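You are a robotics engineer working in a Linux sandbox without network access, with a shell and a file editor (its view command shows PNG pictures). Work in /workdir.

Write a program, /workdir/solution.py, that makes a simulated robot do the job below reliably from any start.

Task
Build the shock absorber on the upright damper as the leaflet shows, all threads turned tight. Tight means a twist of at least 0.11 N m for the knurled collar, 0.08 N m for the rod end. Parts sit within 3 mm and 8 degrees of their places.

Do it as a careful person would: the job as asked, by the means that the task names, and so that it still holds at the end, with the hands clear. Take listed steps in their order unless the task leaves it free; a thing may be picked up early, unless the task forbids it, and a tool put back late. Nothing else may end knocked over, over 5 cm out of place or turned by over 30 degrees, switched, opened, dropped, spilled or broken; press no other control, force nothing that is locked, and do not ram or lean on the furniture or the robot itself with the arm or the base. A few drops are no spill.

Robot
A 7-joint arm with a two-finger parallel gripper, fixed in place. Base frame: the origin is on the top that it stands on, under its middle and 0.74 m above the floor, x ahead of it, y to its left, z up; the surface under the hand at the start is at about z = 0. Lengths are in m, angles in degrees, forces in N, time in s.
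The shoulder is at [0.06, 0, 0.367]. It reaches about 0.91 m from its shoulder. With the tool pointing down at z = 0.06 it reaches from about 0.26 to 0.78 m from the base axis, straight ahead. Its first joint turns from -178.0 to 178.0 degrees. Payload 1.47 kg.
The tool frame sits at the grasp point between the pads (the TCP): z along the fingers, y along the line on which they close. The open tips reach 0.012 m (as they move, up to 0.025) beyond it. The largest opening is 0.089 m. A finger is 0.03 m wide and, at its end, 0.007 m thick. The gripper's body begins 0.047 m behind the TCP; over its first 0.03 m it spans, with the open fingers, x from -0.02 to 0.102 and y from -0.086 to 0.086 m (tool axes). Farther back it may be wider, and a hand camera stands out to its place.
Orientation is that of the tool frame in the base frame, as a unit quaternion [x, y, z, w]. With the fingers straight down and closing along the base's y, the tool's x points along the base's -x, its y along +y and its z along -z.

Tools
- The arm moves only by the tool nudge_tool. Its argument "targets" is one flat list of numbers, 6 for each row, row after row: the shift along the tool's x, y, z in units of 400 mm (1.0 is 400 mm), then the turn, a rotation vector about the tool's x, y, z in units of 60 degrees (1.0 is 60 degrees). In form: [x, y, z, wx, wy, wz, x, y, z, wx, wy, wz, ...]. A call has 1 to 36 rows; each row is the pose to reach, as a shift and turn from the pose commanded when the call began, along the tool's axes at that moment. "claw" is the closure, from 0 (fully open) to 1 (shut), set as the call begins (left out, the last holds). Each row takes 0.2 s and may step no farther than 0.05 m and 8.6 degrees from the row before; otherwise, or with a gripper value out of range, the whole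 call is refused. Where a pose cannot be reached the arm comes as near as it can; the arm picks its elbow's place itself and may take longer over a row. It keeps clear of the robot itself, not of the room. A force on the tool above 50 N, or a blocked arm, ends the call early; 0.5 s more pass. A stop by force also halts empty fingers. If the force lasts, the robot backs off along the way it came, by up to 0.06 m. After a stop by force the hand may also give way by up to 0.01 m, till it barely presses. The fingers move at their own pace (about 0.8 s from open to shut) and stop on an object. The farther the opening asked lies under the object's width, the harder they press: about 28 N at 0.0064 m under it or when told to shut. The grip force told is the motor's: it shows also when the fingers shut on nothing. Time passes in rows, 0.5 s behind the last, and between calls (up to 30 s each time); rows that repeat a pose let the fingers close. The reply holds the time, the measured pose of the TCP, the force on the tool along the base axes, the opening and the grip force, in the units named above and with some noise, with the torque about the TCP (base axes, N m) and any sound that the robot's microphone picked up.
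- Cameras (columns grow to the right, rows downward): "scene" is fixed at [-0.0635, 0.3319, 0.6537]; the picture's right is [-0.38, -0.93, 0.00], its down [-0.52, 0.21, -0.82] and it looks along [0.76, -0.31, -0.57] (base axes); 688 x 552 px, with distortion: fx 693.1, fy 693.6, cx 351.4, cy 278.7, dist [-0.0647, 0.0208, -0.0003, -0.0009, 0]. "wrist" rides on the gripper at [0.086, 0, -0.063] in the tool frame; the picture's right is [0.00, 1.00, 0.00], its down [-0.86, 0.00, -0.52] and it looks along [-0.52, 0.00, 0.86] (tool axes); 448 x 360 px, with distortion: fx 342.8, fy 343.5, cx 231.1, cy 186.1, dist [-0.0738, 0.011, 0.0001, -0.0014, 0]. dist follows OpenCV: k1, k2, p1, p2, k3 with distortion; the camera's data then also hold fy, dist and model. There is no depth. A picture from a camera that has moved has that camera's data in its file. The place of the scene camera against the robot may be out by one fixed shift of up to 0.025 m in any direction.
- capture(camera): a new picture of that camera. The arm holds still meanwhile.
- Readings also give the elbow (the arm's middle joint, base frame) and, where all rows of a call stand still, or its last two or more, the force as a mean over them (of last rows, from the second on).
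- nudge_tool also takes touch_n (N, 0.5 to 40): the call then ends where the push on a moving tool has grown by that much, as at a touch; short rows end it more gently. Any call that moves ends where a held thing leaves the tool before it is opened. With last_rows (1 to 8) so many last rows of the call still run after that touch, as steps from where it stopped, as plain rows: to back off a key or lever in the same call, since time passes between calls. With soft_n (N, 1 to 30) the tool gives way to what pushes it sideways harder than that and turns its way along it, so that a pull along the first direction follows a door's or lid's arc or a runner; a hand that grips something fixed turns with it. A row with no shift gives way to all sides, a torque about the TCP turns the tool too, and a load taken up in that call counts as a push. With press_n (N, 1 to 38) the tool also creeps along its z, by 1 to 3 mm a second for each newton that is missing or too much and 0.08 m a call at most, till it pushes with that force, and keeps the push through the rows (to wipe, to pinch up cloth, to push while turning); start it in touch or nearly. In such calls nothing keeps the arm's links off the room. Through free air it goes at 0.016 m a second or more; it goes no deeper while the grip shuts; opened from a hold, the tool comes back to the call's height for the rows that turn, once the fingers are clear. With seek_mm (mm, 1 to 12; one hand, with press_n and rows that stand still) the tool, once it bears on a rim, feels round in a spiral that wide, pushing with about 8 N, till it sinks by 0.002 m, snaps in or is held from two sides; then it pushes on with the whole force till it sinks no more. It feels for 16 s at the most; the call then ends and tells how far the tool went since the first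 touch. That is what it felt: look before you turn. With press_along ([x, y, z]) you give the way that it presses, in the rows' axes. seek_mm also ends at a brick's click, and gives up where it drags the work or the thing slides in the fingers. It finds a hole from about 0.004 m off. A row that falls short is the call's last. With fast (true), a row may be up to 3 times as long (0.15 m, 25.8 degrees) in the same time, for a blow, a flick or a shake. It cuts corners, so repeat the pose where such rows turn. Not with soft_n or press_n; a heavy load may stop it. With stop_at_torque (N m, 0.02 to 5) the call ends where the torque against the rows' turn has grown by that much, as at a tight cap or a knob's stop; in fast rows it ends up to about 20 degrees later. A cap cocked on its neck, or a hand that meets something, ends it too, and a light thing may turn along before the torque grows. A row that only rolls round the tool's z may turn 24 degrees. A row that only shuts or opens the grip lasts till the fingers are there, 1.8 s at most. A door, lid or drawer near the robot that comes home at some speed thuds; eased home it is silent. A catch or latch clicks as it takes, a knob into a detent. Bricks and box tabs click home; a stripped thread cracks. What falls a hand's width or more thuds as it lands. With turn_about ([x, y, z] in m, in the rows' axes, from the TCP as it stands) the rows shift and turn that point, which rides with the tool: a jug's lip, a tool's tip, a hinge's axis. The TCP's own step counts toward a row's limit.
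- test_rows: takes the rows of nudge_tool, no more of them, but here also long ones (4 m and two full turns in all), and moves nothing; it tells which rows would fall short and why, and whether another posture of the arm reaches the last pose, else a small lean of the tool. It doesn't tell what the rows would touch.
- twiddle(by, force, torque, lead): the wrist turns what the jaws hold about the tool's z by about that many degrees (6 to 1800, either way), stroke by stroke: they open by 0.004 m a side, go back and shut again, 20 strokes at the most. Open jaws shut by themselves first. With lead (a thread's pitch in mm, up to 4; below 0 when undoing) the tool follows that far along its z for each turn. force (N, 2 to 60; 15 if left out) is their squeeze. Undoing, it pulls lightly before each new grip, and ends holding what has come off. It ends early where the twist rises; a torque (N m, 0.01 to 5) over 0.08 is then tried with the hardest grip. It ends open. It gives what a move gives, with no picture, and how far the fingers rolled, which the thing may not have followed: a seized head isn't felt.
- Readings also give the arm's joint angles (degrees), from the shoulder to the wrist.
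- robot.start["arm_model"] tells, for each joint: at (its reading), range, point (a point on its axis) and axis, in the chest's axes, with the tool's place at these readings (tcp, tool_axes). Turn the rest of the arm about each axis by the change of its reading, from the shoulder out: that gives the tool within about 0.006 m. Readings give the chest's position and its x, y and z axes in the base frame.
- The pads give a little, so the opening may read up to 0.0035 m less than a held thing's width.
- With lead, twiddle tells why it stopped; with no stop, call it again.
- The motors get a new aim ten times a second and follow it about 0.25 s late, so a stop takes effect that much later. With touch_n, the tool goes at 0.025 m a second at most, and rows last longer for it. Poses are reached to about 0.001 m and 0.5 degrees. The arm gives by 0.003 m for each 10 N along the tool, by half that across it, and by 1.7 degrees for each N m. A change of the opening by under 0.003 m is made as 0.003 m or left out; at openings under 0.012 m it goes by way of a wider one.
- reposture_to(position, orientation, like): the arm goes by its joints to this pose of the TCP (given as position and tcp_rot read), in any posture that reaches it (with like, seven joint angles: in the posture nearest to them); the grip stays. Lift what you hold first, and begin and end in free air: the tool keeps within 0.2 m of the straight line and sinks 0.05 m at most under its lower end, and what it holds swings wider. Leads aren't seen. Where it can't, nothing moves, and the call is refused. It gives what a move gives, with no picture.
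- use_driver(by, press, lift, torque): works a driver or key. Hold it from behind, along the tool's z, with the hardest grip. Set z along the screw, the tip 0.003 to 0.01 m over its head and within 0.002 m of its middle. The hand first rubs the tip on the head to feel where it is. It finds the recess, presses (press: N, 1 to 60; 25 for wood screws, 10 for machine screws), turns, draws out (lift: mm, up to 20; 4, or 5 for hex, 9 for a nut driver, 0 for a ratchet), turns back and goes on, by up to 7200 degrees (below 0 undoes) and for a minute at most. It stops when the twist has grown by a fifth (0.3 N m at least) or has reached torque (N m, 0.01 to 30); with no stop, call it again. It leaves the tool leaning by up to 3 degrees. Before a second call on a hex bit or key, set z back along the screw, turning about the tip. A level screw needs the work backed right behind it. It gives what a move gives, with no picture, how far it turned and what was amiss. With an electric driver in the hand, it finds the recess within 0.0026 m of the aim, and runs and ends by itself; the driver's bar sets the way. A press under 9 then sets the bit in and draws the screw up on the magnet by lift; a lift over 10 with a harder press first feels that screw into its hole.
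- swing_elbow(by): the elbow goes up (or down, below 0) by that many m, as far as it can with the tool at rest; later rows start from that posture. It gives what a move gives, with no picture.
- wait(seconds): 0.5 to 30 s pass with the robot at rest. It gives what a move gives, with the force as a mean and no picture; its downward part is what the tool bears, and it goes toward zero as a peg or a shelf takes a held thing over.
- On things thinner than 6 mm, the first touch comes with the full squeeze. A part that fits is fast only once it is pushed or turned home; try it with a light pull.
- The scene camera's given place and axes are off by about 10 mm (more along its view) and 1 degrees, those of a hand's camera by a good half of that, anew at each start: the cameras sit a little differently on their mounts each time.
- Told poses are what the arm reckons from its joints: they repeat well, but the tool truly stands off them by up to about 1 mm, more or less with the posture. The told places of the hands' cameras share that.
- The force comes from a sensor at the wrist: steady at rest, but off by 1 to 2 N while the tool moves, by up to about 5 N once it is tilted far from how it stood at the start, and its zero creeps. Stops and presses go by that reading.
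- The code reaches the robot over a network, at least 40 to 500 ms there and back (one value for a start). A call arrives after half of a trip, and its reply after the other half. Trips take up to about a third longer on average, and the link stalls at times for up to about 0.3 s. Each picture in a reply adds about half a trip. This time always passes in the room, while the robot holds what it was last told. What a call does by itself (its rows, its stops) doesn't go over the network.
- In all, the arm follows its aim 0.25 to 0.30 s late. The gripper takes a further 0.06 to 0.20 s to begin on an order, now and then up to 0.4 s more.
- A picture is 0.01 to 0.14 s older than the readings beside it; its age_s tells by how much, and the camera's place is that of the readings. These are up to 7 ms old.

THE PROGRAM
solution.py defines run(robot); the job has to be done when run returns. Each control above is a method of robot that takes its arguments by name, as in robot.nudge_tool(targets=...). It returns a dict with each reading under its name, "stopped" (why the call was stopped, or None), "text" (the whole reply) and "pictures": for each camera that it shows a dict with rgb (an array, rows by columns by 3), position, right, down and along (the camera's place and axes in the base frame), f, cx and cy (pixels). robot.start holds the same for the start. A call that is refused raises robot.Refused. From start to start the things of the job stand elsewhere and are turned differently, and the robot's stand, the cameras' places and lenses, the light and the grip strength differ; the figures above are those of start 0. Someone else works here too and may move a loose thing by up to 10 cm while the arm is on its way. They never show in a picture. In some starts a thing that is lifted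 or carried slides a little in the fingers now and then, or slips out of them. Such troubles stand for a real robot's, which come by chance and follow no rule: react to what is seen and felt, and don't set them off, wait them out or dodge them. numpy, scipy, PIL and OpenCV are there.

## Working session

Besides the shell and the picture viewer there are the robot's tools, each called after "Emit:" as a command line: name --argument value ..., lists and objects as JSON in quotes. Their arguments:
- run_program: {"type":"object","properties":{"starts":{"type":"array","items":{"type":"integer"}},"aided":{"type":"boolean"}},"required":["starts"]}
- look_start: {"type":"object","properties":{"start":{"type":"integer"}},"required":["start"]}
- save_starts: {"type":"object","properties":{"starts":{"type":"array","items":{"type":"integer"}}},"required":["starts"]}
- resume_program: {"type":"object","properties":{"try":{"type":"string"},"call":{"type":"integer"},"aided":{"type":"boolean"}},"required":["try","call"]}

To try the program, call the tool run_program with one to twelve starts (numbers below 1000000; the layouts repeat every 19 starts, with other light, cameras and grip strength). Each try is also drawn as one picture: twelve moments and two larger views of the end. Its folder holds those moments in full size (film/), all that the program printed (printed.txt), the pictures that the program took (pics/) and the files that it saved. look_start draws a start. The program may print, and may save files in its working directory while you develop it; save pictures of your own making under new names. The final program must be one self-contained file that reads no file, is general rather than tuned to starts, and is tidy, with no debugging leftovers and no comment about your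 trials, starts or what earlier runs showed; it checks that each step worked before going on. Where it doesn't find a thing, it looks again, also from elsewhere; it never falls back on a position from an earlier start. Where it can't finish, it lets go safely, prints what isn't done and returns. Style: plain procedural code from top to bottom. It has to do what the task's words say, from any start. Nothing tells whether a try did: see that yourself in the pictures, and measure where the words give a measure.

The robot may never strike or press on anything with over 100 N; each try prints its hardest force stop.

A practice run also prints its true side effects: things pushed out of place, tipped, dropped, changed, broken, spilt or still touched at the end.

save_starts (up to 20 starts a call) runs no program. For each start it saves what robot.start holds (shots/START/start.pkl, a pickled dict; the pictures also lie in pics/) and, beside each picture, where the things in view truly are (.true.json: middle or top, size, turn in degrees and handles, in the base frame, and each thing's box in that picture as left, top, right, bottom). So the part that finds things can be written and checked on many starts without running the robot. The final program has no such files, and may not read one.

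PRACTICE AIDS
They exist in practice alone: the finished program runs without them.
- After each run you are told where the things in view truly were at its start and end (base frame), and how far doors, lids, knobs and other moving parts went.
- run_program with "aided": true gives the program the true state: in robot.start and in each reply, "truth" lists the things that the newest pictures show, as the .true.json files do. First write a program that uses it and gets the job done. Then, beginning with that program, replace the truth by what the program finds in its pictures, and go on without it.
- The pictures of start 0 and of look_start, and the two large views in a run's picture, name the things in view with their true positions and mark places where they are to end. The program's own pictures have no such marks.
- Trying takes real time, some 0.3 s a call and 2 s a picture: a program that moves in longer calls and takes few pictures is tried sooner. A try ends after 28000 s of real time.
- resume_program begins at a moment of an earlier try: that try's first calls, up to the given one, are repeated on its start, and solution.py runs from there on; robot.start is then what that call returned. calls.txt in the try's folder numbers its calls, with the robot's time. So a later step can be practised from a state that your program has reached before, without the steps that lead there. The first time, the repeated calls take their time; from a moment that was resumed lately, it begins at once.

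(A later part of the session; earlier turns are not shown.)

```bash
cd /workdir; cat src/a_head.py src/b_arm.py src/c_cam.py
```

```text
"""Builds the shock absorber on the upright damper, in the order that the leaflet shows."""
import itertools

import cv2
import numpy as np
from scipy.optimize import least_squares
from scipy.spatial.transform import Rotation

# The parts, in the leaflet's order (m). rings: the outline as (height, radius) from the part's
# lower end; width: what the jaws close on; tips: how high the fingertips hold it; seat: the height
# of its lower end on the damper; gap: the opening with which the fingertips press on its top.
PARTS = {
    'knurled collar': dict(hue=150, rings=[(0, .017), (.009, .017)], width=.034, tips=.0015, seat=.038),
    'short spring': dict(hue=272, rings=[(0, .013), (.022, .013)], width=.026, tips=.012, seat=.041, gap=.022),
    'spring divider': dict(hue='white', rings=[(0, .016), (.009, .016)], width=.032, tips=.0015, seat=.060, gap=.024),
    'bump stop': dict(hue=304, rings=[(0, .0075), (.013, .0075)], width=.015, tips=.003, seat=.081, gap=.009),
    'long spring': dict(hue=209, rings=[(0, .013), (.048, .013)], width=.026, tips=.030, seat=.066, gap=.014),
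    'spring cup': dict(hue=5, rings=[(0, .010), (.004, .015), (.012, .015)], width=.030, tips=.003, seat=.110, gap=.014),
    'rod end': dict(hue='black', rings=[(0, .006), (.008, .006)], width=.0105, tips=.013, seat=.128),
}
EYE_HEIGHT, EYE_RADIUS, EYE_THICKNESS = .0205, .0095, .0105    # the rod end's flat eye
ROD_TIP = .130
PLATE = np.array([.045, .032, .006])                           # half length, half width, top
SCREWS = np.array([[x, y, .007] for x in (-.0365, .0365) for y in (-.0235, .0235)])
LEAFLET_WIDTH, LEAFLET_DEPTH, LEAFLET_HEIGHT, LEAFLET_SLOPE = .42, .193, .265, 55.0
TIPPING_LEAN = 52                                              # of the hand, as it takes a lying part
CATCH = 17                                                     # the turn after which a thread has caught
UP = np.array([0.0, 0.0, 1.0])
DIRECTIONS = np.array([[np.cos(a), np.sin(a)] for a in np.radians(np.arange(0, 360, 10))])

S = {}    # what is known in this run: readings, aim, camera mount, damper, parts


def heading(angle):
    return np.array([np.cos(np.radians(angle)), np.sin(np.radians(angle)), 0.0])


def bearing(vector):
    return np.degrees(np.arctan2(vector[1], vector[0]))


def wrap(angle):
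    return (angle + 180) % 360 - 180


def turn(axis, angle):
    return Rotation.from_rotvec(np.asarray(axis, float) * angle, degrees=True).as_matrix()


def turn_between(first, second):
    """Rotation vector in degrees from one orientation to another, in the first one's axes."""
    return Rotation.from_matrix(first.T @ second).as_rotvec(degrees=True)


def hand(yaw, lean=0.0):
    """Fingers down with the camera towards yaw; a positive lean lowers the camera's side."""
    return turn(UP, yaw) @ np.diag([1.0, -1.0, -1.0]) @ turn([0, 1, 0], -lean)


class Trouble(Exception):
    """A step that cannot be finished."""


class Slipped(Exception):
    """The held part has left the fingers."""


# ---------------------------------------------------------------- the arm and the room around it

def forward(joints):
    """TCP, tool axes, and a point and the direction of each joint's axis."""
    model = S['model']
    axes, shift, points, directions = np.eye(3), np.zeros(3), [], []
    for axis, point, change in zip(model['axis'], model['point'], joints - model['at']):
        points.append(axes @ point + shift)
        directions.append(axes @ axis)
        spin = cv2.Rodrigues(axis * np.radians(change))[0]
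        shift, axes = shift + axes @ (point - spin @ point), axes @ spin
    return (axes @ model['tcp'] + shift + S['chest'], axes @ model['tool_axes'].T,
            np.array(points) + S['chest'], np.array(directions))


def azimuth(place):
    return bearing(place - S['shoulder'])


def radius(place):
    return np.linalg.norm((place - S['shoulder'])[:2])


def yaw_lean(axes):
    yaw = bearing(axes[:, 1]) + 90
    return yaw, np.degrees(np.arctan2(-axes[:, 2] @ heading(yaw), -axes[2, 2]))


def posture(place, axes, easy=True):
    """Elbow-up joint angles for a pose, or None if it is not within (easy) reach."""
    towards = azimuth(place - 0.2 * axes[:, 2])
    joints = np.array([towards, 10, 0, 90, 0, 80, wrap(towards - yaw_lean(axes)[0])])
    for _ in range(40):
        tcp, tool, points, directions = forward(joints)
        error = np.r_[place - tcp, 0.3 * tool @ np.radians(turn_between(tool, axes))]
        if np.linalg.norm(error) < 5e-4:
            free = 25 < joints[3] < 174 and (-20 if abs(joints[4]) < 5 else 15) < joints[5] < 160
            return joints if not easy or free and np.abs(joints[[0, 4, 6]]).max() < 160 else None
        slopes = np.delete(np.vstack([np.cross(directions, tcp - points).T, 0.3 * directions.T]), 2, 1)
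        step = np.linalg.solve(slopes.T @ slopes + 1e-5 * np.eye(6), slopes.T @ error)
        joints += np.insert(np.degrees(step) * min(1, 0.4 / np.abs(step).max()), 2, 0)
    return None


def finger_length(opening):
    return np.interp(opening, [.035, .045, .060, .089], [.025, .0237, .0212, .0125])


def hand_points(opening):
    """Points that fill the fingers, body and camera, in the tool frame."""
    tip, y = finger_length(opening), opening / 2
    finger = [(-.0155, .0155, y, y + .007, tip - .011, tip, .006),
              (-.0155, .0155, y, y + .014, -.015, tip - .011, .008),
              (-.017, .017, y, y + .032, -.030, -.015, .012),
              (-.017, .017, .010, y + .048, -.085, -.032, .016)]
    boxes = finger + [(a, b, -d, -c, e, f, g) for a, b, c, d, e, f, g in finger] + [
        (-.021, .029, -.05, .05, -.080, -.047, .017), (-.040, .040, -.05, .05, -.260, -.080, .030),
        (.060, .110, -.025, .025, -.100, -.063, .017), (.036, .085, -.015, .015, -.125, -.085, .020),
        (-.055, -.030, -.017, .017, -.118, -.081, .018)]
    grids = [np.meshgrid(*[np.linspace(box[k], box[k + 1], int((box[k + 1] - box[k]) / box[6]) + 2)
                           for k in (0, 2, 4)]) for box in boxes]
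    return np.vstack([np.stack(grid, -1).reshape(-1, 3) for grid in grids])


def box_distance(points, middle, half, yaw=0.0):
    outside = np.abs((points - middle) @ turn(UP, yaw)) - half
    return np.linalg.norm(np.maximum(outside, 0), axis=1) + np.minimum(outside.max(1), 0)


def post_distance(points, place, size, top):
    aside, above = np.linalg.norm(points[:, :2] - place[:2], axis=1) - size, points[:, 2] - top
    return np.hypot(np.maximum(aside, 0), np.maximum(above, 0)) + np.minimum(np.maximum(aside, above), 0)


def fixture_gaps(points, damper=True):
    """Distance of each point from the robot's stand, the damper and the leaflet."""
    gaps = [box_distance(points, [0, .035, 0], [.14, .175, S['shoulder'][2] - 0.262]) - 0.005]
    if 'damper' in S and damper:
        gaps += [box_distance(points, S['damper'], PLATE, S['along']) - 0.001,
                 post_distance(points, S['damper'], .014, .084),
                 post_distance(points, S['damper'], .004, ROD_TIP + .002)]
        gaps += [post_distance(points, S['damper'], max(PARTS[name]['width'] / 2, EYE_RADIUS) + .001,
                               PARTS[name]['seat'] + length(name)) for name in S['fitted']]
    if 'leaflet' in S:
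        foot, yaw = S['leaflet']
        along, front, height = ((points - foot) @ turn(UP, yaw)).T
        slope = np.radians(LEAFLET_SLOPE)
        gaps += [front + LEAFLET_DEPTH,
                 np.max([np.abs(along) - LEAFLET_WIDTH / 2, height - LEAFLET_HEIGHT,
                         front * np.sin(slope) + height * np.cos(slope)], 0) - 0.004]
    return np.min(gaps, 0)


def clearance(points, ignore=()):
    """Least distance from points to the fixtures and to the parts that lie about."""
    gaps = [fixture_gaps(points, 'damper' not in ignore)]
    for name, (middle, axes) in S['places'].items():
        if name not in ignore:
            body = outline(name, middle, axes)
            size = np.linalg.norm((body - middle)[:, :2], axis=1).max()
            gaps.append(post_distance(points, middle, size, body[:, 2].max()) - 0.001)
    return np.min(gaps)


def room_at(place, axes, opening, ignore=()):
    return clearance(place + hand_points(opening) @ axes.T, ignore)


def reachable(place, axes):
    """The arm reaches the pose, with its forearm clear of the room."""
    joints = posture(place, axes)
    if joints is None:
        return False
    points = forward(joints)[2]
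    forearm = np.linspace(points[3], place - 0.25 * axes[:, 2], 8)
    return clearance(forearm) > 0.065 and forearm[:, 2].min() > 0.08


def note(reply):
    S['at'] = np.array(reply['position'], float)
    S['axes'] = Rotation.from_quat(reply['tcp_rot']).as_matrix()
    S['force'], S['torque'] = np.array(reply['ft_force']), np.array(reply['torque'])
    S['joints'], S['width'] = np.array(reply['joint angles']), reply['grip_width']
    return not reply['stopped']


def follow(poses, batch=36, **options):
    """Runs the TCP through (place, axes) poses; False if the arm stopped or fell short on the way."""
    for first in range(0, len(poses), batch):
        place, axes = S['aim']
        rows = [np.r_[axes.T @ (p - place) / 0.4, turn_between(axes, a) / 60]
                for p, a in poses[first:first + batch]]
        S['aim'] = poses[first + len(rows) - 1]
        arrived = note(S['robot'].nudge_tool(targets=np.concatenate(rows).tolist(), **options))
        arrived = arrived and np.linalg.norm(S['at'] - S['aim'][0]) < 0.007
        if not arrived:
            S['aim'] = S['at'], S['axes']
        if S['held'] and abs(S['width'] - S['gripped']) > 0.004:
            raise Slipped()
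        if not arrived:
            return False
    return True


def line(start, goal, step=0.04):
    twist = turn_between(start[1], goal[1])
    count = int(max(np.linalg.norm(goal[0] - start[0]) / step, np.linalg.norm(twist) / 8)) + 1
    return [(start[0] + (goal[0] - start[0]) * share, start[1] @ turn(twist, share))
            for share in np.arange(1, count + 1) / count]


def move(place, axes=None, step=0.04, **options):
    return follow(line(S['aim'], (place, S['aim'][1] if axes is None else axes), step), **options)


def rise(by):
    move(S['aim'][0] + by * UP)


def jaws(opening):
    S['opening'] = float(np.clip(opening, 0, 0.089))
    follow([S['aim']] * 3, claw=1 - S['opening'] / 0.089)


def settle(place, axes, within=0.0012):
    """Corrects the aim till the measured pose is the wanted one."""
    for _ in range(3):
        if np.linalg.norm(S['at'] - place) < within and np.linalg.norm(turn_between(S['axes'], axes)) < 0.7:
            break
        S['aim'] = S['at'], S['axes']
        move(place, axes)


def arc(start, goal):
    """Poses along an even turn of all joints, which keeps the wrist off its limits and its dead point."""
    ends = [posture(*pose, easy=False) for pose in (start, goal)]
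    if any(end is None for end in ends):
        return line(start, goal)
    poses = [start]
    fine = [forward(joints)[:2] for joints in np.linspace(*ends, int(np.abs(ends[1] - ends[0]).max()) + 2)]
    for pose, after in zip(fine[:-1], fine[1:]):
        if np.linalg.norm(after[0] - poses[-1][0]) > 0.042 or np.linalg.norm(turn_between(poses[-1][1], after[1])) > 8:
            poses.append(pose)
    return poses[1:] + line(poses[-1], goal)


def route(place, axes):
    """The lowest way to a pose that keeps the hand, and what it holds, clear of everything."""
    start, points = S['aim'], hand_points(S['opening'])
    if S['held']:
        points = np.vstack([points, outline(S['held'], *S['hold'])])
    ends = [p + points @ a.T for p, a in (start, (place, axes))]
    margin = min(0.012, *(clearance(end) - 0.001 for end in ends))
    floor = min(0.06, *(end[:, 2].min() - 0.004 for end in ends))
    poses = arc(start, (place, axes))
    for height in np.arange(max(start[0][2], place[2]), 0.40, 0.03):
        if all(clearance(p + points @ a.T) > margin and (p + points @ a.T)[:, 2].min() > floor for p, a in poses):
            break
        high = [(np.r_[p[:2], height], a) for p, a in (start, (place, axes))]
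        poses = line(start, high[0]) + arc(*high) + line(high[1], (place, axes))
    return poses


def mend_posture():
    """Brings a wound-up arm back to its usual posture, high above the table and away from the leaflet."""
    debug('! posture', np.round(S['joints']))
    rise(max(0.3 - S['at'][2], 0))
    place = S['shoulder'] * [1, 1, 0] + 0.45 * heading(azimuth(S['damper'])) + 0.4 * UP
    place, axes = place + 0.08 * heading(S['leaflet'][1] + 90), hand(azimuth(place))
    move(place)
    try:
        note(S['robot'].reposture_to(position=place.tolist(), like=posture(place, axes, easy=False).tolist(),
                                     orientation=Rotation.from_matrix(axes).as_quat().tolist()))
    except S['robot'].Refused:
        pass
    S['aim'] = S['at'], S['axes']


def travel(place, axes):
    for attempt in range(4):
        if 'leaflet' in S and (attempt == 2 or S['joints'][5] < -35):
            mend_posture()
        follow(route(place, axes))
        if np.linalg.norm(S['at'] - place) < 0.004 and np.linalg.norm(turn_between(S['axes'], axes)) < 2:
            return settle(place, axes)
        debug('! travel off', np.round((S['at'] - place) * 1000, 1))
        S['aim'] = S['at'], S['axes']
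    raise Trouble('the arm does not get to where it is needed')

# ---------------------------------------------------------------- pictures

def view_of(picture):
    rgb = cv2.GaussianBlur(picture['rgb'].astype(np.float32), (0, 0), 0.6) + 6
    return dict(rgb=rgb, origin=np.array(picture['position'], float), fix=np.zeros(6),
                axes=np.array([picture['right'], picture['down'], picture['along']], float).T,
                matrix=np.array([[picture['f'], 0, picture['cx']],
                                 [0, picture.get('fy', picture['f']), picture['cy']], [0, 0, 1]]),
                dist=np.array(picture.get('dist', np.zeros(5)), float))


def camera_pose(view):
    fix = view['fix']
    return (view['origin'] + view['axes'] @ fix[:3],
            view['axes'] @ Rotation.from_rotvec(fix[3:]).as_matrix())


def project(view, points):
    origin, axes = camera_pose(view)
    local = (np.asarray(points) - origin) @ axes
    depth = np.maximum(local[..., 2], 1e-3)
    x, y = np.clip(local[..., 0] / depth, -1.5, 1.5), np.clip(local[..., 1] / depth, -1.5, 1.5)
    k1, k2, p1, p2, k3 = view['dist']
    r2 = x * x + y * y
    gain = 1 + r2 * (k1 + r2 * (k2 + r2 * k3))
    u = x * gain + 2 * p1 * x * y + p2 * (r2 + 2 * x * x)
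    v = y * gain + p1 * (r2 + 2 * y * y) + 2 * p2 * x * y
    m = view['matrix']
    return np.stack([m[0, 0] * u + m[0, 2], m[1, 1] * v + m[1, 2]], -1)


def on_level(view, pixel, height):
    """Where the ray through a pixel meets the given height."""
    origin, axes = camera_pose(view)
    x, y = cv2.undistortPoints(np.array([[pixel]], float), view['matrix'], view['dist'])[0, 0]
    ray = axes @ [x, y, 1.0]
    return origin + ray * (height - origin[2]) / min(ray[2], -1e-3)


def sample(view, image, points):
    """The image at a grid of points in the room; zero where they are out of the picture."""
    pixels = project(view, points).astype(np.float32)
    return cv2.remap(image, pixels[..., 0], pixels[..., 1], cv2.INTER_LINEAR)


def ring(radius, count=48):
    angles = np.arange(count) * 2 * np.pi / count
    return radius * np.stack([np.cos(angles), np.sin(angles), 0 * angles], -1)


def tints(rgb):
    """Logarithms of red over green, blue over green, and brightness."""
    logs = np.log(np.maximum(rgb, 1))
    return logs[..., 0] - logs[..., 1], logs[..., 2] - logs[..., 1], logs.mean(-1)


def spot_damper(view):
    """Rough place of the damper: a blue cap on a dark green plate on the bare table."""
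    red, blue, _ = tints(view['rgb'])
    count, _, stats, middles = cv2.connectedComponentsWithStats((blue - red > 0.7).astype(np.uint8))
    best, best_score = None, 0.12
    for k in range(1, count):
        place = on_level(view, middles[k], 0.026) * [1, 1, 0]
        distance = np.linalg.norm(place - view['origin'])
        size = np.sqrt(stats[k, cv2.CC_STAT_AREA]) * distance / view['matrix'][0, 0]
        if not (0.005 < size < 0.05 and 0.2 < np.linalg.norm(place) < 0.85):
            continue
        bands = []
        for radii in ((0.022, 0.026, 0.030), (0.065, 0.075, 0.085)):
            seen = sample(view, view['rgb'], np.array([ring(r) + place + 0.005 * UP for r in radii]))
            seen = seen[seen.min(-1) > 5]
            if len(seen) > 70:
                bands.append([np.median(t) for t in tints(seen)])
        if len(bands) == 2:
            plate, table = bands
            score = table[0] - plate[0]
            if table[0] - table[1] > 0.05 and table[2] - plate[2] < 0.95 and plate[1] < 0.25 and score > best_score:
                best, best_score = place, score
    return best


def spot_screws(view, place, yaws):
    """The plate's middle, its heading and the pixels of its screw heads (None where hidden)."""
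    step, half = 0.0005, 160
    x, y = np.meshgrid(*2 * [np.arange(-half, half + 1) * step])
    grid = np.stack([place[0] + x, place[1] + y, 0 * x + SCREWS[0, 2]], -1)
    flat = np.log(np.maximum(sample(view, np.ascontiguousarray(view['rgb'][..., 0]), grid), 6))
    disc = cv2.getStructuringElement(cv2.MORPH_ELLIPSE, (23, 23))
    heads = cv2.morphologyEx(cv2.GaussianBlur(flat, (0, 0), 1), cv2.MORPH_TOPHAT, disc)
    heads = np.minimum(heads, 0.6)
    spots = cv2.GaussianBlur(heads, (0, 0), 3) - cv2.GaussianBlur(heads, (0, 0), 9)
    reach, best = 55, (-1, None, None)
    for yaw in yaws:
        offsets = np.rint(SCREWS @ turn(UP, yaw).T / step).astype(int)[:, :2] + half - reach
        total = sum(spots[j:j + 2 * reach + 1, i:i + 2 * reach + 1] for i, j in offsets)
        _, score, _, corner = cv2.minMaxLoc(total)
        if score > best[0]:
            best = (score, yaw, offsets + corner)
    score, yaw, cells = best
    pixels = []
    for i, j in cells:
        patch = flat[j - 13:j + 14, i - 13:i + 14]
        rim = np.concatenate([patch[0], patch[-1], patch[:, 0], patch[:, -1]])
        _, labels = cv2.connectedComponents((patch > np.median(rim) + 0.4).astype(np.uint8))
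        inner = [k for k in np.unique(labels[8:19, 8:19]) if k]
        head = np.isin(labels, inner).astype(np.uint8)
        pixels.append(None)
        if head.any() and not (head[[0, -1]].any() or head[:, [0, -1]].any()):
            moments = cv2.moments(cv2.convexHull(cv2.findNonZero(head)))
            if 80 < moments['m00'] < 330:
                middle = np.array([moments['m10'], moments['m01'], 0]) / moments['m00']
                pixels[-1] = project(view, grid[j - 13, i - 13] + middle * step)
    middle = np.mean([grid[j, i] for i, j in cells], 0) * [1, 1, 0]
    return middle, yaw, pixels
```

```bash
cd /workdir; cat src/d_find.py src/e_parts.py
```

```text
# ---------------------------------------------------------------- finding the damper and the leaflet

def look():
    view = view_of(S['robot'].capture(camera='wrist')['pictures']['wrist'])
    view.update(fix=S['mount'], at=S['at'], tool=S['axes'], opening=S['width'])
    return view


def viewpoint(target, distance):
    """A pose from which the hand's camera looks down at a point, or None."""
    for yaw, lean in itertools.product((0, 40, -40, 80, -80), (-15, -30, 0, -40)):
        axes = hand(azimuth(target) + yaw, lean)
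        place = target - axes @ (S['lens'] + distance * S['gaze'])
        if room_at(place, axes, 0.089) > 0.02 and reachable(place, axes):
            return place, axes
    return None


def damper_guesses():
    """Likely places of the damper, from the first pictures and then from a look around."""
    for picture in S['robot'].start['pictures'].values():
        yield spot_damper(view_of(picture))
    towards = azimuth(S['at'])
    tucked = S['shoulder'] * [1, 1, 0] + 0.25 * heading(towards) + 0.45 * UP
    travel(tucked, S['aim'][1])
    yield spot_damper(view_of(S['robot'].capture(camera='scene')['pictures']['scene']))
    for yaw in (140, 95, 45, -45, -95, -140):
        travel(tucked, hand(towards + yaw))
        yield spot_damper(look())


def find_damper():
    for guess in damper_guesses():
        if guess is None:
            continue
        roll = wrap(yaw_lean(S['aim'][1])[0] - azimuth(S['at']))
        above = guess + 0.37 * UP
        move(np.r_[S['aim'][0][:2], above[2]])
        travel(above, hand(azimuth(above) + np.clip(roll, -140, 140)))
        pose = viewpoint(guess, 0.43)
        if pose is not None:
            travel(*pose)
        view = look()
        place = spot_damper(view)
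        if place is not None:
            place, yaw, pixels = spot_screws(view, place, azimuth(place) + np.arange(-90, 90, 2))
            if sum(pixel is not None for pixel in pixels) >= 2:
                return place, yaw
    raise Trouble('the damper was not found')


def outward():
    """The heading of the plate's long side, away from the robot."""
    return S['along'] + 180 * (abs(wrap(S['along'] - azimuth(S['damper']))) > 90)


def feel_rod():
    """Shuts the jaws on the bare rod from two sides, which draws the hand exactly over it."""
    for roll in (90, 0):
        tool = hand(outward() - roll * np.sign(wrap(outward() - azimuth(S['damper'])) + 1e-6))
        travel(S['damper'] + 0.175 * UP, tool)
        jaws(0.03)
        if not move(S['damper'] + 0.145 * UP, step=0.005, touch_n=5):
            raise Trouble('the fingers do not get round the rod')
        jaws(0)
        follow([S['aim']] * 2)
        if not 0.003 < S['width'] < 0.007:
            raise Trouble('the rod is not where it was seen')
        S['damper'] = S['damper'] + (S['at'] - S['damper']) @ tool[:, 1] * tool[:, 1]
        jaws(0.03)
        rise(0.03)
    jaws(0.089)


def calibrate(place, yaw):
    """Fits the damper's place and the camera's mount to the plate's screws, seen from all round."""
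    sightings = []
    for roll, height, aside, lean in ((0, .30, .07, 0), (0, .17, 0, 0), (-60, .17, .03, 0), (-125, .17, 0, 0),
                                      (-90, .28, .04, 0), (0, .22, 0, -20), (60, .17, .03, 0),
                                      (125, .17, 0, 0), (90, .28, .04, 0), (0, .19, .06, 0)):
        towards = azimuth(place) + roll
        travel(place + aside * heading(towards) + height * UP, hand(towards, lean))
        view = look()
        _, _, pixels = spot_screws(view, place, yaw + np.arange(-4, 5, 2))
        sightings += [(view, k, pixel) for k, pixel in enumerate(pixels) if pixel is not None]

    def misses(mount, middle, yaw):
        screws = SCREWS @ turn(UP, yaw).T + [*middle[:2], 0]
        return np.concatenate([project(dict(view, fix=mount), screws[k]) - pixel
                               for view, k, pixel in sightings] + [mount / 0.05])

    options = dict(loss='soft_l1', f_scale=0.5, x_scale='jac')
    fit = least_squares(lambda x: misses(x[:6], x[7:], x[6]), np.r_[np.zeros(6), yaw, place[:2]], **options)
    if len(sightings) < 16 or np.median(np.abs(fit.fun)) > 1.0:
        raise Trouble('the damper could not be measured')
    S['damper'], S['along'] = np.r_[fit.x[7:], 0], fit.x[6]
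    debug('calib', len(sightings), np.median(np.abs(fit.fun)), np.abs(fit.fun).max(), fit.x)
    feel_rod()
    fit = least_squares(lambda x: misses(x[:6], S['damper'], x[6]), fit.x[:7], **options)
    S['mount'] = fit.x[:6]
    debug('calib', len(sightings), np.median(np.abs(fit.fun)), np.abs(fit.fun).max(), fit.x, S['damper'])


def find_leaflet(views):
    """The middle of the leaflet's foot and its heading, with its front to the left of that."""
    kinds = []    # per view: 1 for the paper, -1 for the brown table, 0 for the rest
    for view in views:
        red, blue, light = tints(view['rgb'])
        paper = (blue - red > -0.06) & (light > np.percentile(light, 99) - 0.5)
        paper = cv2.morphologyEx(paper.astype(np.uint8), cv2.MORPH_CLOSE, np.ones((5, 5)))
        _, labels, stats, _ = cv2.connectedComponentsWithStats(paper)
        sheet = np.isin(labels, 1 + np.flatnonzero(stats[1:, cv2.CC_STAT_AREA] > 3000))
        kinds.append(np.where(sheet, 1, np.where(red - blue > 0.06, -1, 0)).astype(np.float32))
    along, back = np.meshgrid(np.arange(-.46, .46, .002), np.arange(.02, .24, .001))
    span, best = int(LEAFLET_WIDTH / .002), (0, None, None)
    for yaw in np.add.outer([0, 180], S['along'] + np.arange(-12, 12.1, 0.5)).ravel():
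        grid = S['damper'] + along[..., None] * heading(yaw) + back[..., None] * heading(yaw - 90)
        seen = np.clip(sum(sample(view, kind, grid) for view, kind in zip(views, kinds)), -1, 1)
        seen = cv2.blur(seen, (1, 5))
        step = np.roll(seen, -3, 0) - np.maximum(np.roll(seen, 3, 0), -0.5)
        score = cv2.blur(step, (span, 1), borderType=cv2.BORDER_CONSTANT)[6:-6]
        row, column = np.unravel_index(np.argmax(score), score.shape)
        if score[row, column] > best[0]:
            best = score[row, column], grid[row + 6, column], yaw
    debug('leaflet', best)
    if best[0] < 0.5:
        raise Trouble('the leaflet was not found')
    return best[1:]


# ---------------------------------------------------------------- finding the parts

def length(name):
    return EYE_HEIGHT + EYE_RADIUS if name == 'rod end' else PARTS[name]['rings'][-1][0]


def outline(name, middle, axes):
    """Points on a part's edges. Its z runs from its lower end up, its y through the rod end's eye."""
    points = [ring(size) + height * UP for height, size in PARTS[name]['rings']]
    if name == 'rod end':
        points += [ring(EYE_RADIUS)[:, [0, 2, 1]] + [0, side * EYE_THICKNESS / 2, EYE_HEIGHT] for side in (-1, 1)]
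    return middle + (np.vstack(points) - length(name) / 2 * UP) @ axes.T


def open_ground(view):
    """The pixels in which neither a fixture nor a finger hides the table."""
    rows, columns = view['rgb'].shape[:2]
    pixels = np.stack(np.meshgrid(np.arange(1.5, columns, 4), np.arange(1.5, rows, 4)), -1)
    origin, axes = camera_pose(view)
    rays = cv2.undistortPoints(pixels.reshape(-1, 1, 2), view['matrix'], view['dist'])[:, 0]
    rays = np.c_[rays, np.ones(len(rays))] @ axes.T
    rays /= np.maximum(-rays[:, 2:], 0.05)
    gaps = np.min([fixture_gaps(origin + rays * (origin[2] - height))
                   for height in np.arange(0.002, min(origin[2], LEAFLET_HEIGHT), 0.012)], 0)
    free = (cv2.resize(gaps.reshape(pixels.shape[:2]), (columns, rows)) > 0.001).astype(np.uint8)
    points = hand_points(view['opening'])
    for side in (-1, 1):
        finger = points[(points[:, 1] * side > 0) & (points[:, 2] > -0.031)]
        hull = cv2.convexHull(project(view, view['at'] + finger @ view['tool'].T).astype(np.int32))
        cv2.fillConvexPoly(free, hull, 0)
    return cv2.erode(free, np.ones((5, 5)), borderType=cv2.BORDER_CONSTANT, borderValue=0) > 0


def contrasts(view, free):
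    """The tints of each pixel less those of the table around it."""
    span = 0.075 * view['matrix'][0, 0] / view['origin'][2]
    shrink = 15 / span
    small = cv2.resize(view['rgb'], None, fx=shrink, fy=shrink, interpolation=cv2.INTER_AREA)
    hidden = cv2.resize((~free).astype(np.float32), small.shape[1::-1], interpolation=cv2.INTER_AREA) > 0.1
    small = cv2.inpaint(np.clip(small, 0, 255).astype(np.uint8), hidden.astype(np.uint8), 3, cv2.INPAINT_NS)
    table = cv2.resize(cv2.medianBlur(small, 15).astype(np.float32), free.shape[::-1])
    return [own - around for own, around in zip(tints(view['rgb']), tints(table))]


def likeness(name, red, blue, light):
    """How strongly each pixel shows the part's colour."""
    hue, strength = PARTS[name]['hue'], np.hypot(red, blue)
    if hue == 'white':
        return 1.3 * light * (strength < 0.3)
    if hue == 'black':
        return (0.6 * -light + 0.5 * np.clip(blue - red, -0.4, 0.3)) * ((strength < 0.42) | (blue > abs(red) / 2))
    off = np.abs(wrap(np.degrees(np.arctan2(blue, red)) - hue))
    return strength * (off < (15 if 250 < hue < 330 else 25))


def resting(name, lean, place, yaw):
    """A part's pose on the table, its top leaning towards yaw: 0 upright, 90 lying, 180 upside down."""
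    axes = turn(UP, yaw) @ turn([0, 1, 0], lean) @ turn(UP, 90)
    return np.r_[place[:2], -outline(name, np.zeros(3), axes)[:, 2].min()], axes


def silhouette(view, name, strength, blob, free):
    """How far a blob extends in each of a ring of directions, and where that is its own edge."""
    plain = PARTS[name]['hue'] in ('white', 'black')
    grow = int(0.006 * view['matrix'][0, 0] / view['origin'][2]) | 1 if plain else 3
    near = cv2.fillConvexPoly(np.zeros(blob.shape, np.uint8), cv2.convexHull(np.argwhere(blob)[:, ::-1]), 1)
    near = cv2.dilate(near, cv2.getStructuringElement(cv2.MORPH_ELLIPSE, (grow, grow))) * free
    if plain:    # shadows blur the tints of these, but only their own edges are sharp
        logs = cv2.GaussianBlur(np.log(view['rgb']), (0, 0), 0.7) * 1000
        slopes = [cv2.Sobel(logs, cv2.CV_32F, *way, scale=1 / 8).astype(np.int16) for way in ((1, 0), (0, 1))]
        least = max(50, 7 * np.median(np.abs(slopes[0][free])))
        pixels = np.argwhere(cv2.Canny(*slopes, least, 2 * least, L2gradient=True) * near)[:, ::-1]
    else:
        x, y, width, height = cv2.boundingRect(near)
        fine = cv2.resize((strength * near)[y:y + height, x:x + width], None, fx=3, fy=3)
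        pixels = (np.argwhere(fine > 0.42 * np.percentile(strength[blob], 75))[:, ::-1] - 1) / 3 + [x, y]
    if len(pixels) < 12:
        return None, np.zeros(len(DIRECTIONS), bool)
    extents = pixels @ DIRECTIONS.T
    outer = np.rint(pixels[extents.argmax(0)]).astype(int)
    return extents.max(0), cv2.erode(free.astype(np.uint8), np.ones((5, 5)))[outer[:, 1], outer[:, 0]] > 0


def fit_outline(view, name, pose_of, guess, extents, own, boss=None):
    """Fits pose_of(values) to a silhouette; gives the values and the misfit in m."""
    scale = np.linalg.norm(pose_of(guess)[0] - view['origin']) / view['matrix'][0, 0] * 1000

    def misses(values):
        middle, axes = pose_of(values[1:])
        model = (project(view, outline(name, middle, axes)) @ DIRECTIONS.T).max(0)
        result = [((model - extents) * scale + values[0])[own], 3 * values[:1]]
        if boss is not None:
            eye = middle + axes[:, 2] * (EYE_HEIGHT - length(name) / 2) + EYE_THICKNESS / 2 * UP
            result += 4 * [(project(view, eye) - boss) * scale]
        return np.concatenate(result)

    fit = least_squares(misses, np.r_[0, guess], loss='soft_l1', f_scale=0.5, x_scale='jac', max_nfev=15)
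    return fit.x[1:], np.sqrt(np.mean(fit.fun ** 2)) / 1000


def spot_boss(light, blob, pixel):
    """The pixel in the middle of the bright ring on the rod end's eye."""
    def shifted(by):
        return cv2.warpAffine(light, np.c_[np.eye(2), by / pixel], light.shape[::-1])

    response = np.min([shifted(0.0025 * way) - shifted(0.0055 * way) for way in DIRECTIONS[::4]], 0)
    near = cv2.fillConvexPoly(np.zeros(blob.shape, np.uint8), cv2.convexHull(np.argwhere(blob)[:, ::-1]), 1)
    return np.array(cv2.minMaxLoc(cv2.GaussianBlur(response, (0, 0), 0.8), near)[3], float)


def spot_part(view, name, free, colours):
    """The best match for a loose part in a view: (misfit, pose, share of its outline seen), or None."""
    strength = likeness(name, *colours).astype(np.float32) * free
    joined = cv2.morphologyEx((strength > 0.2).astype(np.uint8), cv2.MORPH_CLOSE, np.ones((7, 7)))
    count, labels, stats, middles = cv2.connectedComponentsWithStats(joined)
    across = max(length(name), PARTS[name]['width'])
    stances = [(0, 0), (90, 0), (90, 60), (90, 120)]
    if name == 'rod end':
        stances = [(0, 0), (0, 90), (94, 0), (94, 90), (94, 180), (94, 270)]
    best = None
    for k in range(1, count):
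        place = on_level(view, middles[k], length(name) / 2 if name != 'rod end' else 0.006)
        pixel = np.linalg.norm(place - view['origin']) / view['matrix'][0, 0]
        blob = (labels == k) & (strength > 0.2)
        if not 0.4 * across < stats[k, 2:4].max() * pixel < 2.2 * across or np.percentile(strength[blob], 75) < 0.3:
            continue
        extents, own = silhouette(view, name, strength, blob, free)
        for lean, yaw in stances if own.mean() > 0.6 else ():
            boss = spot_boss(colours[2], blob, pixel) if lean == 94 else None
            values, misfit = fit_outline(view, name, lambda v: resting(name, lean, v, v[2]),
                                         np.r_[place[:2], yaw], extents, own, boss)
            misfit += 0.001 * (1 - own.mean())
            unlikely = 0.3 * pixel * (lean == 90) + 0.001 * (lean == 0 and name == 'rod end' and not S['stood'])
            if misfit < 0.0012 + 0.7 * pixel and (best is None or misfit + unlikely < best[0]):
                best = misfit + unlikely, resting(name, lean, values, values[2]), own.mean()
    return best


def spot_parts(view, names):
    """The matches of the named parts in a view; the coloured ones come first and hide what is behind."""
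    free = open_ground(view)
    colours, found = contrasts(view, free), {}
    taken = np.zeros(free.shape, np.uint8)
    for name in names:
        if PARTS[name]['hue'] not in ('white', 'black'):
            taken[free & (likeness(name, *colours) > 0.55)] = 1
    taken = cv2.morphologyEx(taken, cv2.MORPH_OPEN, np.ones((2, 2)))
    for name in sorted(names, key=lambda name: {'white': 1, 'black': 2}.get(PARTS[name]['hue'], 0)):
        plain = PARTS[name]['hue'] in ('white', 'black')
        match = spot_part(view, name, free & ~(plain & (cv2.dilate(taken, np.ones((7, 7))) > 0)), colours)
        if match:
            found[name] = match
            cv2.fillConvexPoly(taken, cv2.convexHull(project(view, outline(name, *match[1])).astype(np.int32)), 1)
    return found


def level_edges(view):
    slope = cv2.Sobel(cv2.GaussianBlur(np.log(view['rgb']), (0, 0), 0.8), cv2.CV_32F, 0, 1, scale=1 / 8)
    size = np.linalg.norm(slope, axis=2)
    return size ** 2 / (size ** 2 + 0.06 ** 2)


def spot_slide(first, view, name, hold):
    """How far a part has slid out of the fingers since the first view."""
    body = outline(name, *hold)
    pixels = project(first, first['at'] + body @ first['tool'].T)
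    mask = cv2.fillConvexPoly(np.zeros(first['rgb'].shape[:2], np.uint8), cv2.convexHull(pixels.astype(np.int32)), 1)
    rows, columns = np.nonzero(cv2.dilate(cv2.erode(mask, np.ones((1, 11))), np.ones((15, 1))))
    before, edges = level_edges(first)[rows, columns], level_edges(view)
    slides, scores = np.arange(-0.008, 0.0101, 0.0002), []
    for slide in slides:
        moved = project(first, first['at'] + (body + [0, 0, slide]) @ first['tool'].T)
        to_row, to_column = (np.polyval(np.polyfit(pixels[:, k], moved[:, k], 1), own)
                             for k, own in ((1, rows), (0, columns)))
        after = cv2.remap(edges, *(np.float32(own[None]) for own in (to_column, to_row)), cv2.INTER_LINEAR)
        scores.append(np.corrcoef(before, after[0])[0, 1])
    return slides[np.argmax(scores)]
```

```bash
cd /workdir; cat src/f_handle.py src/z_run.py
```

```text
def scan():
    """Takes a picture and updates the places of the loose parts in it."""
    loose = [name for name in PARTS if name not in S['fitted'] and name != S['held']]
    view = look()
    found = spot_parts(view, loose)
    for name, (misfit, pose, share) in found.items():
        known = S['places'].get(name)
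        if known is None or share > 0.85 or np.linalg.norm(known[0] - pose[0]) > 0.01:
            S['places'][name] = pose
    debug('scan', {n: (np.round(m[1][0] * 1000, 1).tolist(), round(m[1][1][2, 2], 1), round(m[0] * 1000, 1), round(m[2], 1)) for n, m in found.items()})
    return view, found


def overviews(spots):
    """Moves the camera over the table, to spots given as (along, in front of) the damper."""
    for along, front in spots:
        target = S['damper'] + turn(UP, S['leaflet'][1] if 'leaflet' in S else S['along']) @ [along, front, 0]
        target += (np.clip(radius(target), 0.22, 0.75) - radius(target)) * heading(azimuth(target))
        pose = viewpoint(target, 0.44)
        if pose is not None:
            travel(*pose)
            yield


def survey():
    views = [look() for _ in overviews([(0.2, 0), (0, 0), (-0.2, 0)])]
    S['leaflet'] = find_leaflet(views)
    best = {}
    for view in views:
        for name, match in spot_parts(view, PARTS).items():
            if name not in best or match[0] < best[name][0]:
                best[name] = match
    S['places'] = {name: match[1] for name, match in best.items()}
    debug('survey', {n: (np.round(m[1][0] * 1000, 1).tolist(), round(m[1][1][2, 2], 1), round(m[0] * 1000, 1), round(m[2], 1)) for n, m in best.items()})


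def search(name):
    """Looks for a part from above, first round its last place and then all over the table."""
    last = S['places'].pop(name, (S['damper'], None))[0]
    near = turn(UP, S['leaflet'][1]).T @ (last - S['damper'])
    jaws(0.089)
    for _ in overviews([near[:2], (0, .1), (.2, .05), (-.2, .05), (-.1, -.05), (.1, -.05), (.35, -.05), (.3, .15)]):
        if name in scan()[1]:
            return True
    return False


# ---------------------------------------------------------------- handling the parts

def upright(name):
    return S['places'][name][1][2, 2] > 0.9


def grip_width(name, tool):
    """The part's size between the jaws."""
    return PARTS[name]['width'] if upright(name) else np.ptp(outline(name, *S['places'][name]) @ tool[:, 1])


def grip_pose(name, yaw, lean):
    """The TCP's pose for taking a part from the table, with the fingertips just clear of it."""
    middle, axes = S['places'][name]
    tool = hand(yaw, lean)
    if upright(name):
        offset = 0.007 * np.sign(lean)
        height = PARTS[name]['tips'] + (0.0155 - abs(offset)) * abs(np.sin(np.radians(lean)))
        return np.r_[middle[:2], height] - tool @ [offset, 0, 0.025], tool
    if name == 'rod end' and abs(axes[:, 2] @ tool[:, 1]) < 0.5:
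        middle = middle + (EYE_HEIGHT - length(name) / 2) * axes[:, 2]
    height = max(0.0015, middle[2] - 0.008) + 0.0155 * abs(np.sin(np.radians(lean)))
    return np.r_[middle[:2], height] - tool @ [0, 0, 0.025], tool


def above(pose, height=0.065):
    return pose[0] + height * UP, pose[1]


def plan_grip(name, leans):
    """The roomiest of the ways to take a part that the arm can reach: (yaw, lean, opening), or None."""
    middle, axes = S['places'][name]
    yaws = azimuth(middle) + np.arange(-140, 141, 10)
    if not upright(name):
        yaws = bearing(axes[:, 2]) + np.array([0, 180, 90, 270])
    elif name == 'rod end':
        yaws = bearing(axes[:, 0]) + np.array([0, 180])
    options = []
    for yaw, lean, slack in itertools.product(yaws, leans, (0.016, 0.008)):
        pose = grip_pose(name, yaw, lean)
        opening = grip_width(name, pose[1]) + slack
        room = min(room_at(*above(pose, height), opening, [name]) for height in (0, 0.03, 0.065))
        if room > 0.0015:
            cost = (abs(lean) / 4000 + abs(wrap(yaw - azimuth(middle))) / 30000 - slack / 2 - min(room, 0.012)
                    + 0.02 * abs(axes[:, 2] @ pose[1][:, 1]))
            options.append((cost, yaw, lean, opening))
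    for _, yaw, lean, opening in sorted(options):
        pose = grip_pose(name, yaw, lean)
        if reachable(*pose) and reachable(*above(pose)) and reachable(*above(pose, 0.17)):
            return yaw, lean, opening
    return None


def inspect(name):
    """Brings the hand over a part and measures it there; gives the way to take it, or None."""
    for _ in range(8):
        if name not in S['places'] and not search(name):
            break
        before = S['places'][name]
        way = plan_grip(name, [0]) or plan_grip(name, [-10, 10, -20, 20, -30, 30])
        debug('way', name, way)
        if way is None:
            if not search(name):
                break
            continue
        travel(*above(grip_pose(name, *way[:2])))
        jaws(max(way[2], 0.05) if room_at(*S['aim'], max(way[2], 0.05)) > 0.005 else way[2])
        if name not in scan()[1]:
            search(name)
            continue
        middle, axes = S['places'][name]
        again = plan_grip(name, [way[1]])
        if again and np.linalg.norm(middle - before[0]) < 0.012 and abs(axes[2, 2] - before[1][2, 2]) < 0.5:
            return again
    raise Trouble('the %s was not found within reach' % name)


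def take(name, pose, opening):
    """Closes on a part that has just been measured and lifts it; False if it isn't in the jaws."""
    jaws(opening)
    travel(*above(pose, 0.05))
    move(*above(pose, 0.02))
    if not move(*pose, step=0.004, touch_n=4):
        if S['at'][2] > pose[0][2] + 0.002:
            rise(0.05)
            return False
        move(pose[0] + 0.001 * UP, pose[1])
    width = grip_width(name, pose[1])
    jaws(width - 0.009)
    if abs(S['width'] - width) > 0.0035:
        jaws(opening)
        rise(0.06)
        return False
    middle, axes = S['places'].pop(name)
    S['hold'] = S['axes'].T @ (middle - S['at']) * [1, 0, 1], S['axes'].T @ axes
    S['held'], S['gripped'] = name, S['width']
    S['grasp'] = look(), S['hold']
    rise(0.06)
    return True


def check_hold():
    """Looks at the held part and notes how far it has slid along the fingers since it was taken."""
    first, (middle, axes) = S['grasp']
    slide = spot_slide(first, look(), S['held'], (middle, axes))
    S['hold'] = middle + [0, 0, slide], axes
    debug("! slide" if abs(slide) > 0.0008 else "slide", S["held"], round(slide * 1000, 1))
    return slide


def let_go():
    """Opens the jaws, and notes the part as standing on the table under them."""
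    name, (middle, axes) = S['held'], S['hold']
    middle, top = S['at'] + S['axes'] @ middle, S['axes'] @ axes
    if top[2, 2] > 0.7:
        S['places'][name] = resting(name, 0, middle, bearing(top[:, 0]) - 90)
    else:
        S['places'][name] = resting(name, 90, middle, bearing(top[:, 2]))
    S['held'] = None
    jaws(S['gripped'] + 0.014)


def carrying(place, tool):
    """The TCP's pose that puts the lowest point of the held part at a place, under its middle."""
    body = outline(S['held'], *S['hold']) @ tool.T
    return place - np.r_[(tool @ S['hold'][0])[:2], body[:, 2].min()], tool


def set_down(place, tool):
    pose = carrying(place, tool)
    travel(*above(pose, 0.055))
    move(*above(pose, 0.015))
    move(*above(pose, -0.008), step=0.0015, touch_n=2)
    let_go()
    rise(0.06)


def free_spots(name):
    """Bare places for a part, in front of the damper and well within reach, the roomiest first."""
    spots = [S['damper'] + turn(UP, S['leaflet'][1]) @ [along, front, 0]
             for along in np.arange(-.21, .22, .03) for front in (0, .03, .06, .09, .12, .15)]
    rooms = [(min(clearance(spot[None], [name]), 0.1), spot) for spot in spots if 0.36 < radius(spot) < 0.58]
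    rooms.sort(key=lambda item: 0.1 * np.linalg.norm(item[1] - S['damper']) - item[0])
    return [spot for room, spot in rooms if room > 0.035]


def workable(pose, opening, ignore):
    """There is room for the hand at a pose and over it, and the arm gets there."""
    poses = [above(pose, height) for height in (0, 0.05)]
    return all(room_at(*pose, opening, ignore) > 0.008 for pose in poses) and all(reachable(*pose) for pose in poses)


def tipping(name, middle, yaw):
    """The hand's pose for taking a lying part from behind, its lower end pointing to yaw."""
    tool = hand(yaw, -TIPPING_LEAN)
    corner = np.r_[middle[:2], 0.0012] - min(0.0075, length(name) / 4) * heading(yaw)
    return corner - tool @ [-0.015, 0, 0.025], tool


def standing_place(name, lean):
    """A bare spot, and the hand's axes, for standing a part down with the hand at the given lean."""
    for spot, side in itertools.product(free_spots(name), (0, 30, -30, 60, -60, 90, -90, 120, -120)):
        yaw = azimuth(spot) + side
        tool = hand(yaw, lean)
        pose = spot + (0.6 * length(name) + 0.005) * UP - 0.02 * tool[:, 2], tool
        retakes = [(spot + 0.035 * UP, hand(yaw + quarter)) for quarter in (-90, 90)]
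        if workable(pose, 0.05, [name]) and any(workable(retake, 0.05, [name]) for retake in retakes):
            return spot, tool
    raise Trouble('there is no room to put the %s down' % name)


def stand_up(name, way):
    """Turns a lying part upright, or first lays it where there is room for that."""
    middle, axes = S['places'][name]
    lower = bearing(-axes[:, 2])
    opening = np.ptp(outline(name, middle, axes) @ heading(lower + 90)) + 0.016
    for flip in (0,) if name in ('rod end', 'spring cup') else (0, 180):
        pose = tipping(name, middle, lower + flip)
        if workable(pose, opening, [name]):
            S['places'][name] = middle, turn(UP, flip) @ axes
            if take(name, pose, opening):
                set_down(*standing_place(name, np.degrees(np.arccos(axes[2, 2])) - TIPPING_LEAN))
                S['stood'] = name == 'rod end'
            return
    for spot, side in itertools.product(free_spots(name), (0, 30, -30, 60, -60, 90, -90, 120, -120)):
        yaw = azimuth(spot) + side
        tool = turn(UP, yaw - lower) @ hand(*way[:2])
        if (all(workable(tipping(name, spot, yaw + error), opening + 0.006, [name]) for error in (-10, 10))
                and workable((spot + 0.002 * UP - 0.025 * tool[:, 2], tool), way[2], [name])):
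            if take(name, grip_pose(name, *way[:2]), way[2]):
                set_down(spot, tool)
            return
    raise Trouble('there is no room to stand the %s up' % name)


def fetch(name):
    """Ends with the part held upright in a hand that points straight down."""
    for _ in range(10):
        way = inspect(name)
        if not upright(name):
            stand_up(name, way)
        elif take(name, grip_pose(name, *way[:2]), way[2]):
            if way[1] == 0:
                return
            set_down(*standing_place(name, way[1]))
    raise Trouble('the %s could not be picked up' % name)


def begin(robot):
    start = robot.start
    camera = view_of(start['pictures']['wrist'])
    S.clear()
    note(start)
    model = {key: np.array(start['arm_model'][key], float) for key in ('at', 'point', 'axis', 'tcp', 'tool_axes')}
    chest = np.array(start['chest position'], float)
    S.update(robot=robot, model=model, chest=chest, shoulder=chest + model['point'][1],
             aim=(S['at'], S['axes']), opening=S['width'], mount=np.zeros(6), places={}, held=None, fitted=[], stood=False,
             lens=S['axes'].T @ (camera['origin'] - S['at']), gaze=S['axes'].T @ camera['axes'][:, 2])


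def withdraw():
    """Puts down what is still held and lifts the hand clear."""
    try:
        if S['held']:
            rise(max(ROD_TIP + 0.02 - held_height(), 0))
            set_down(*standing_place(S['held'], yaw_lean(S['axes'])[1]))
    except (Trouble, Slipped, S['robot'].Refused):
        pass
    S['held'] = None
    jaws(S['width'] + 0.014)
    rise(max(0.22 - S['at'][2], 0))


def run(robot):
    begin(robot)
    try:
        calibrate(*find_damper())
        survey()
        for name in PARTS:
            fit(name)
            S['fitted'].append(name)
        print('The shock absorber is built.')
    except (Trouble, robot.Refused) as trouble:
        withdraw()
        print('Stopped, because %s. Not done: %s.' % (trouble, ', '.join(list(PARTS)[len(S['fitted']):])))
```

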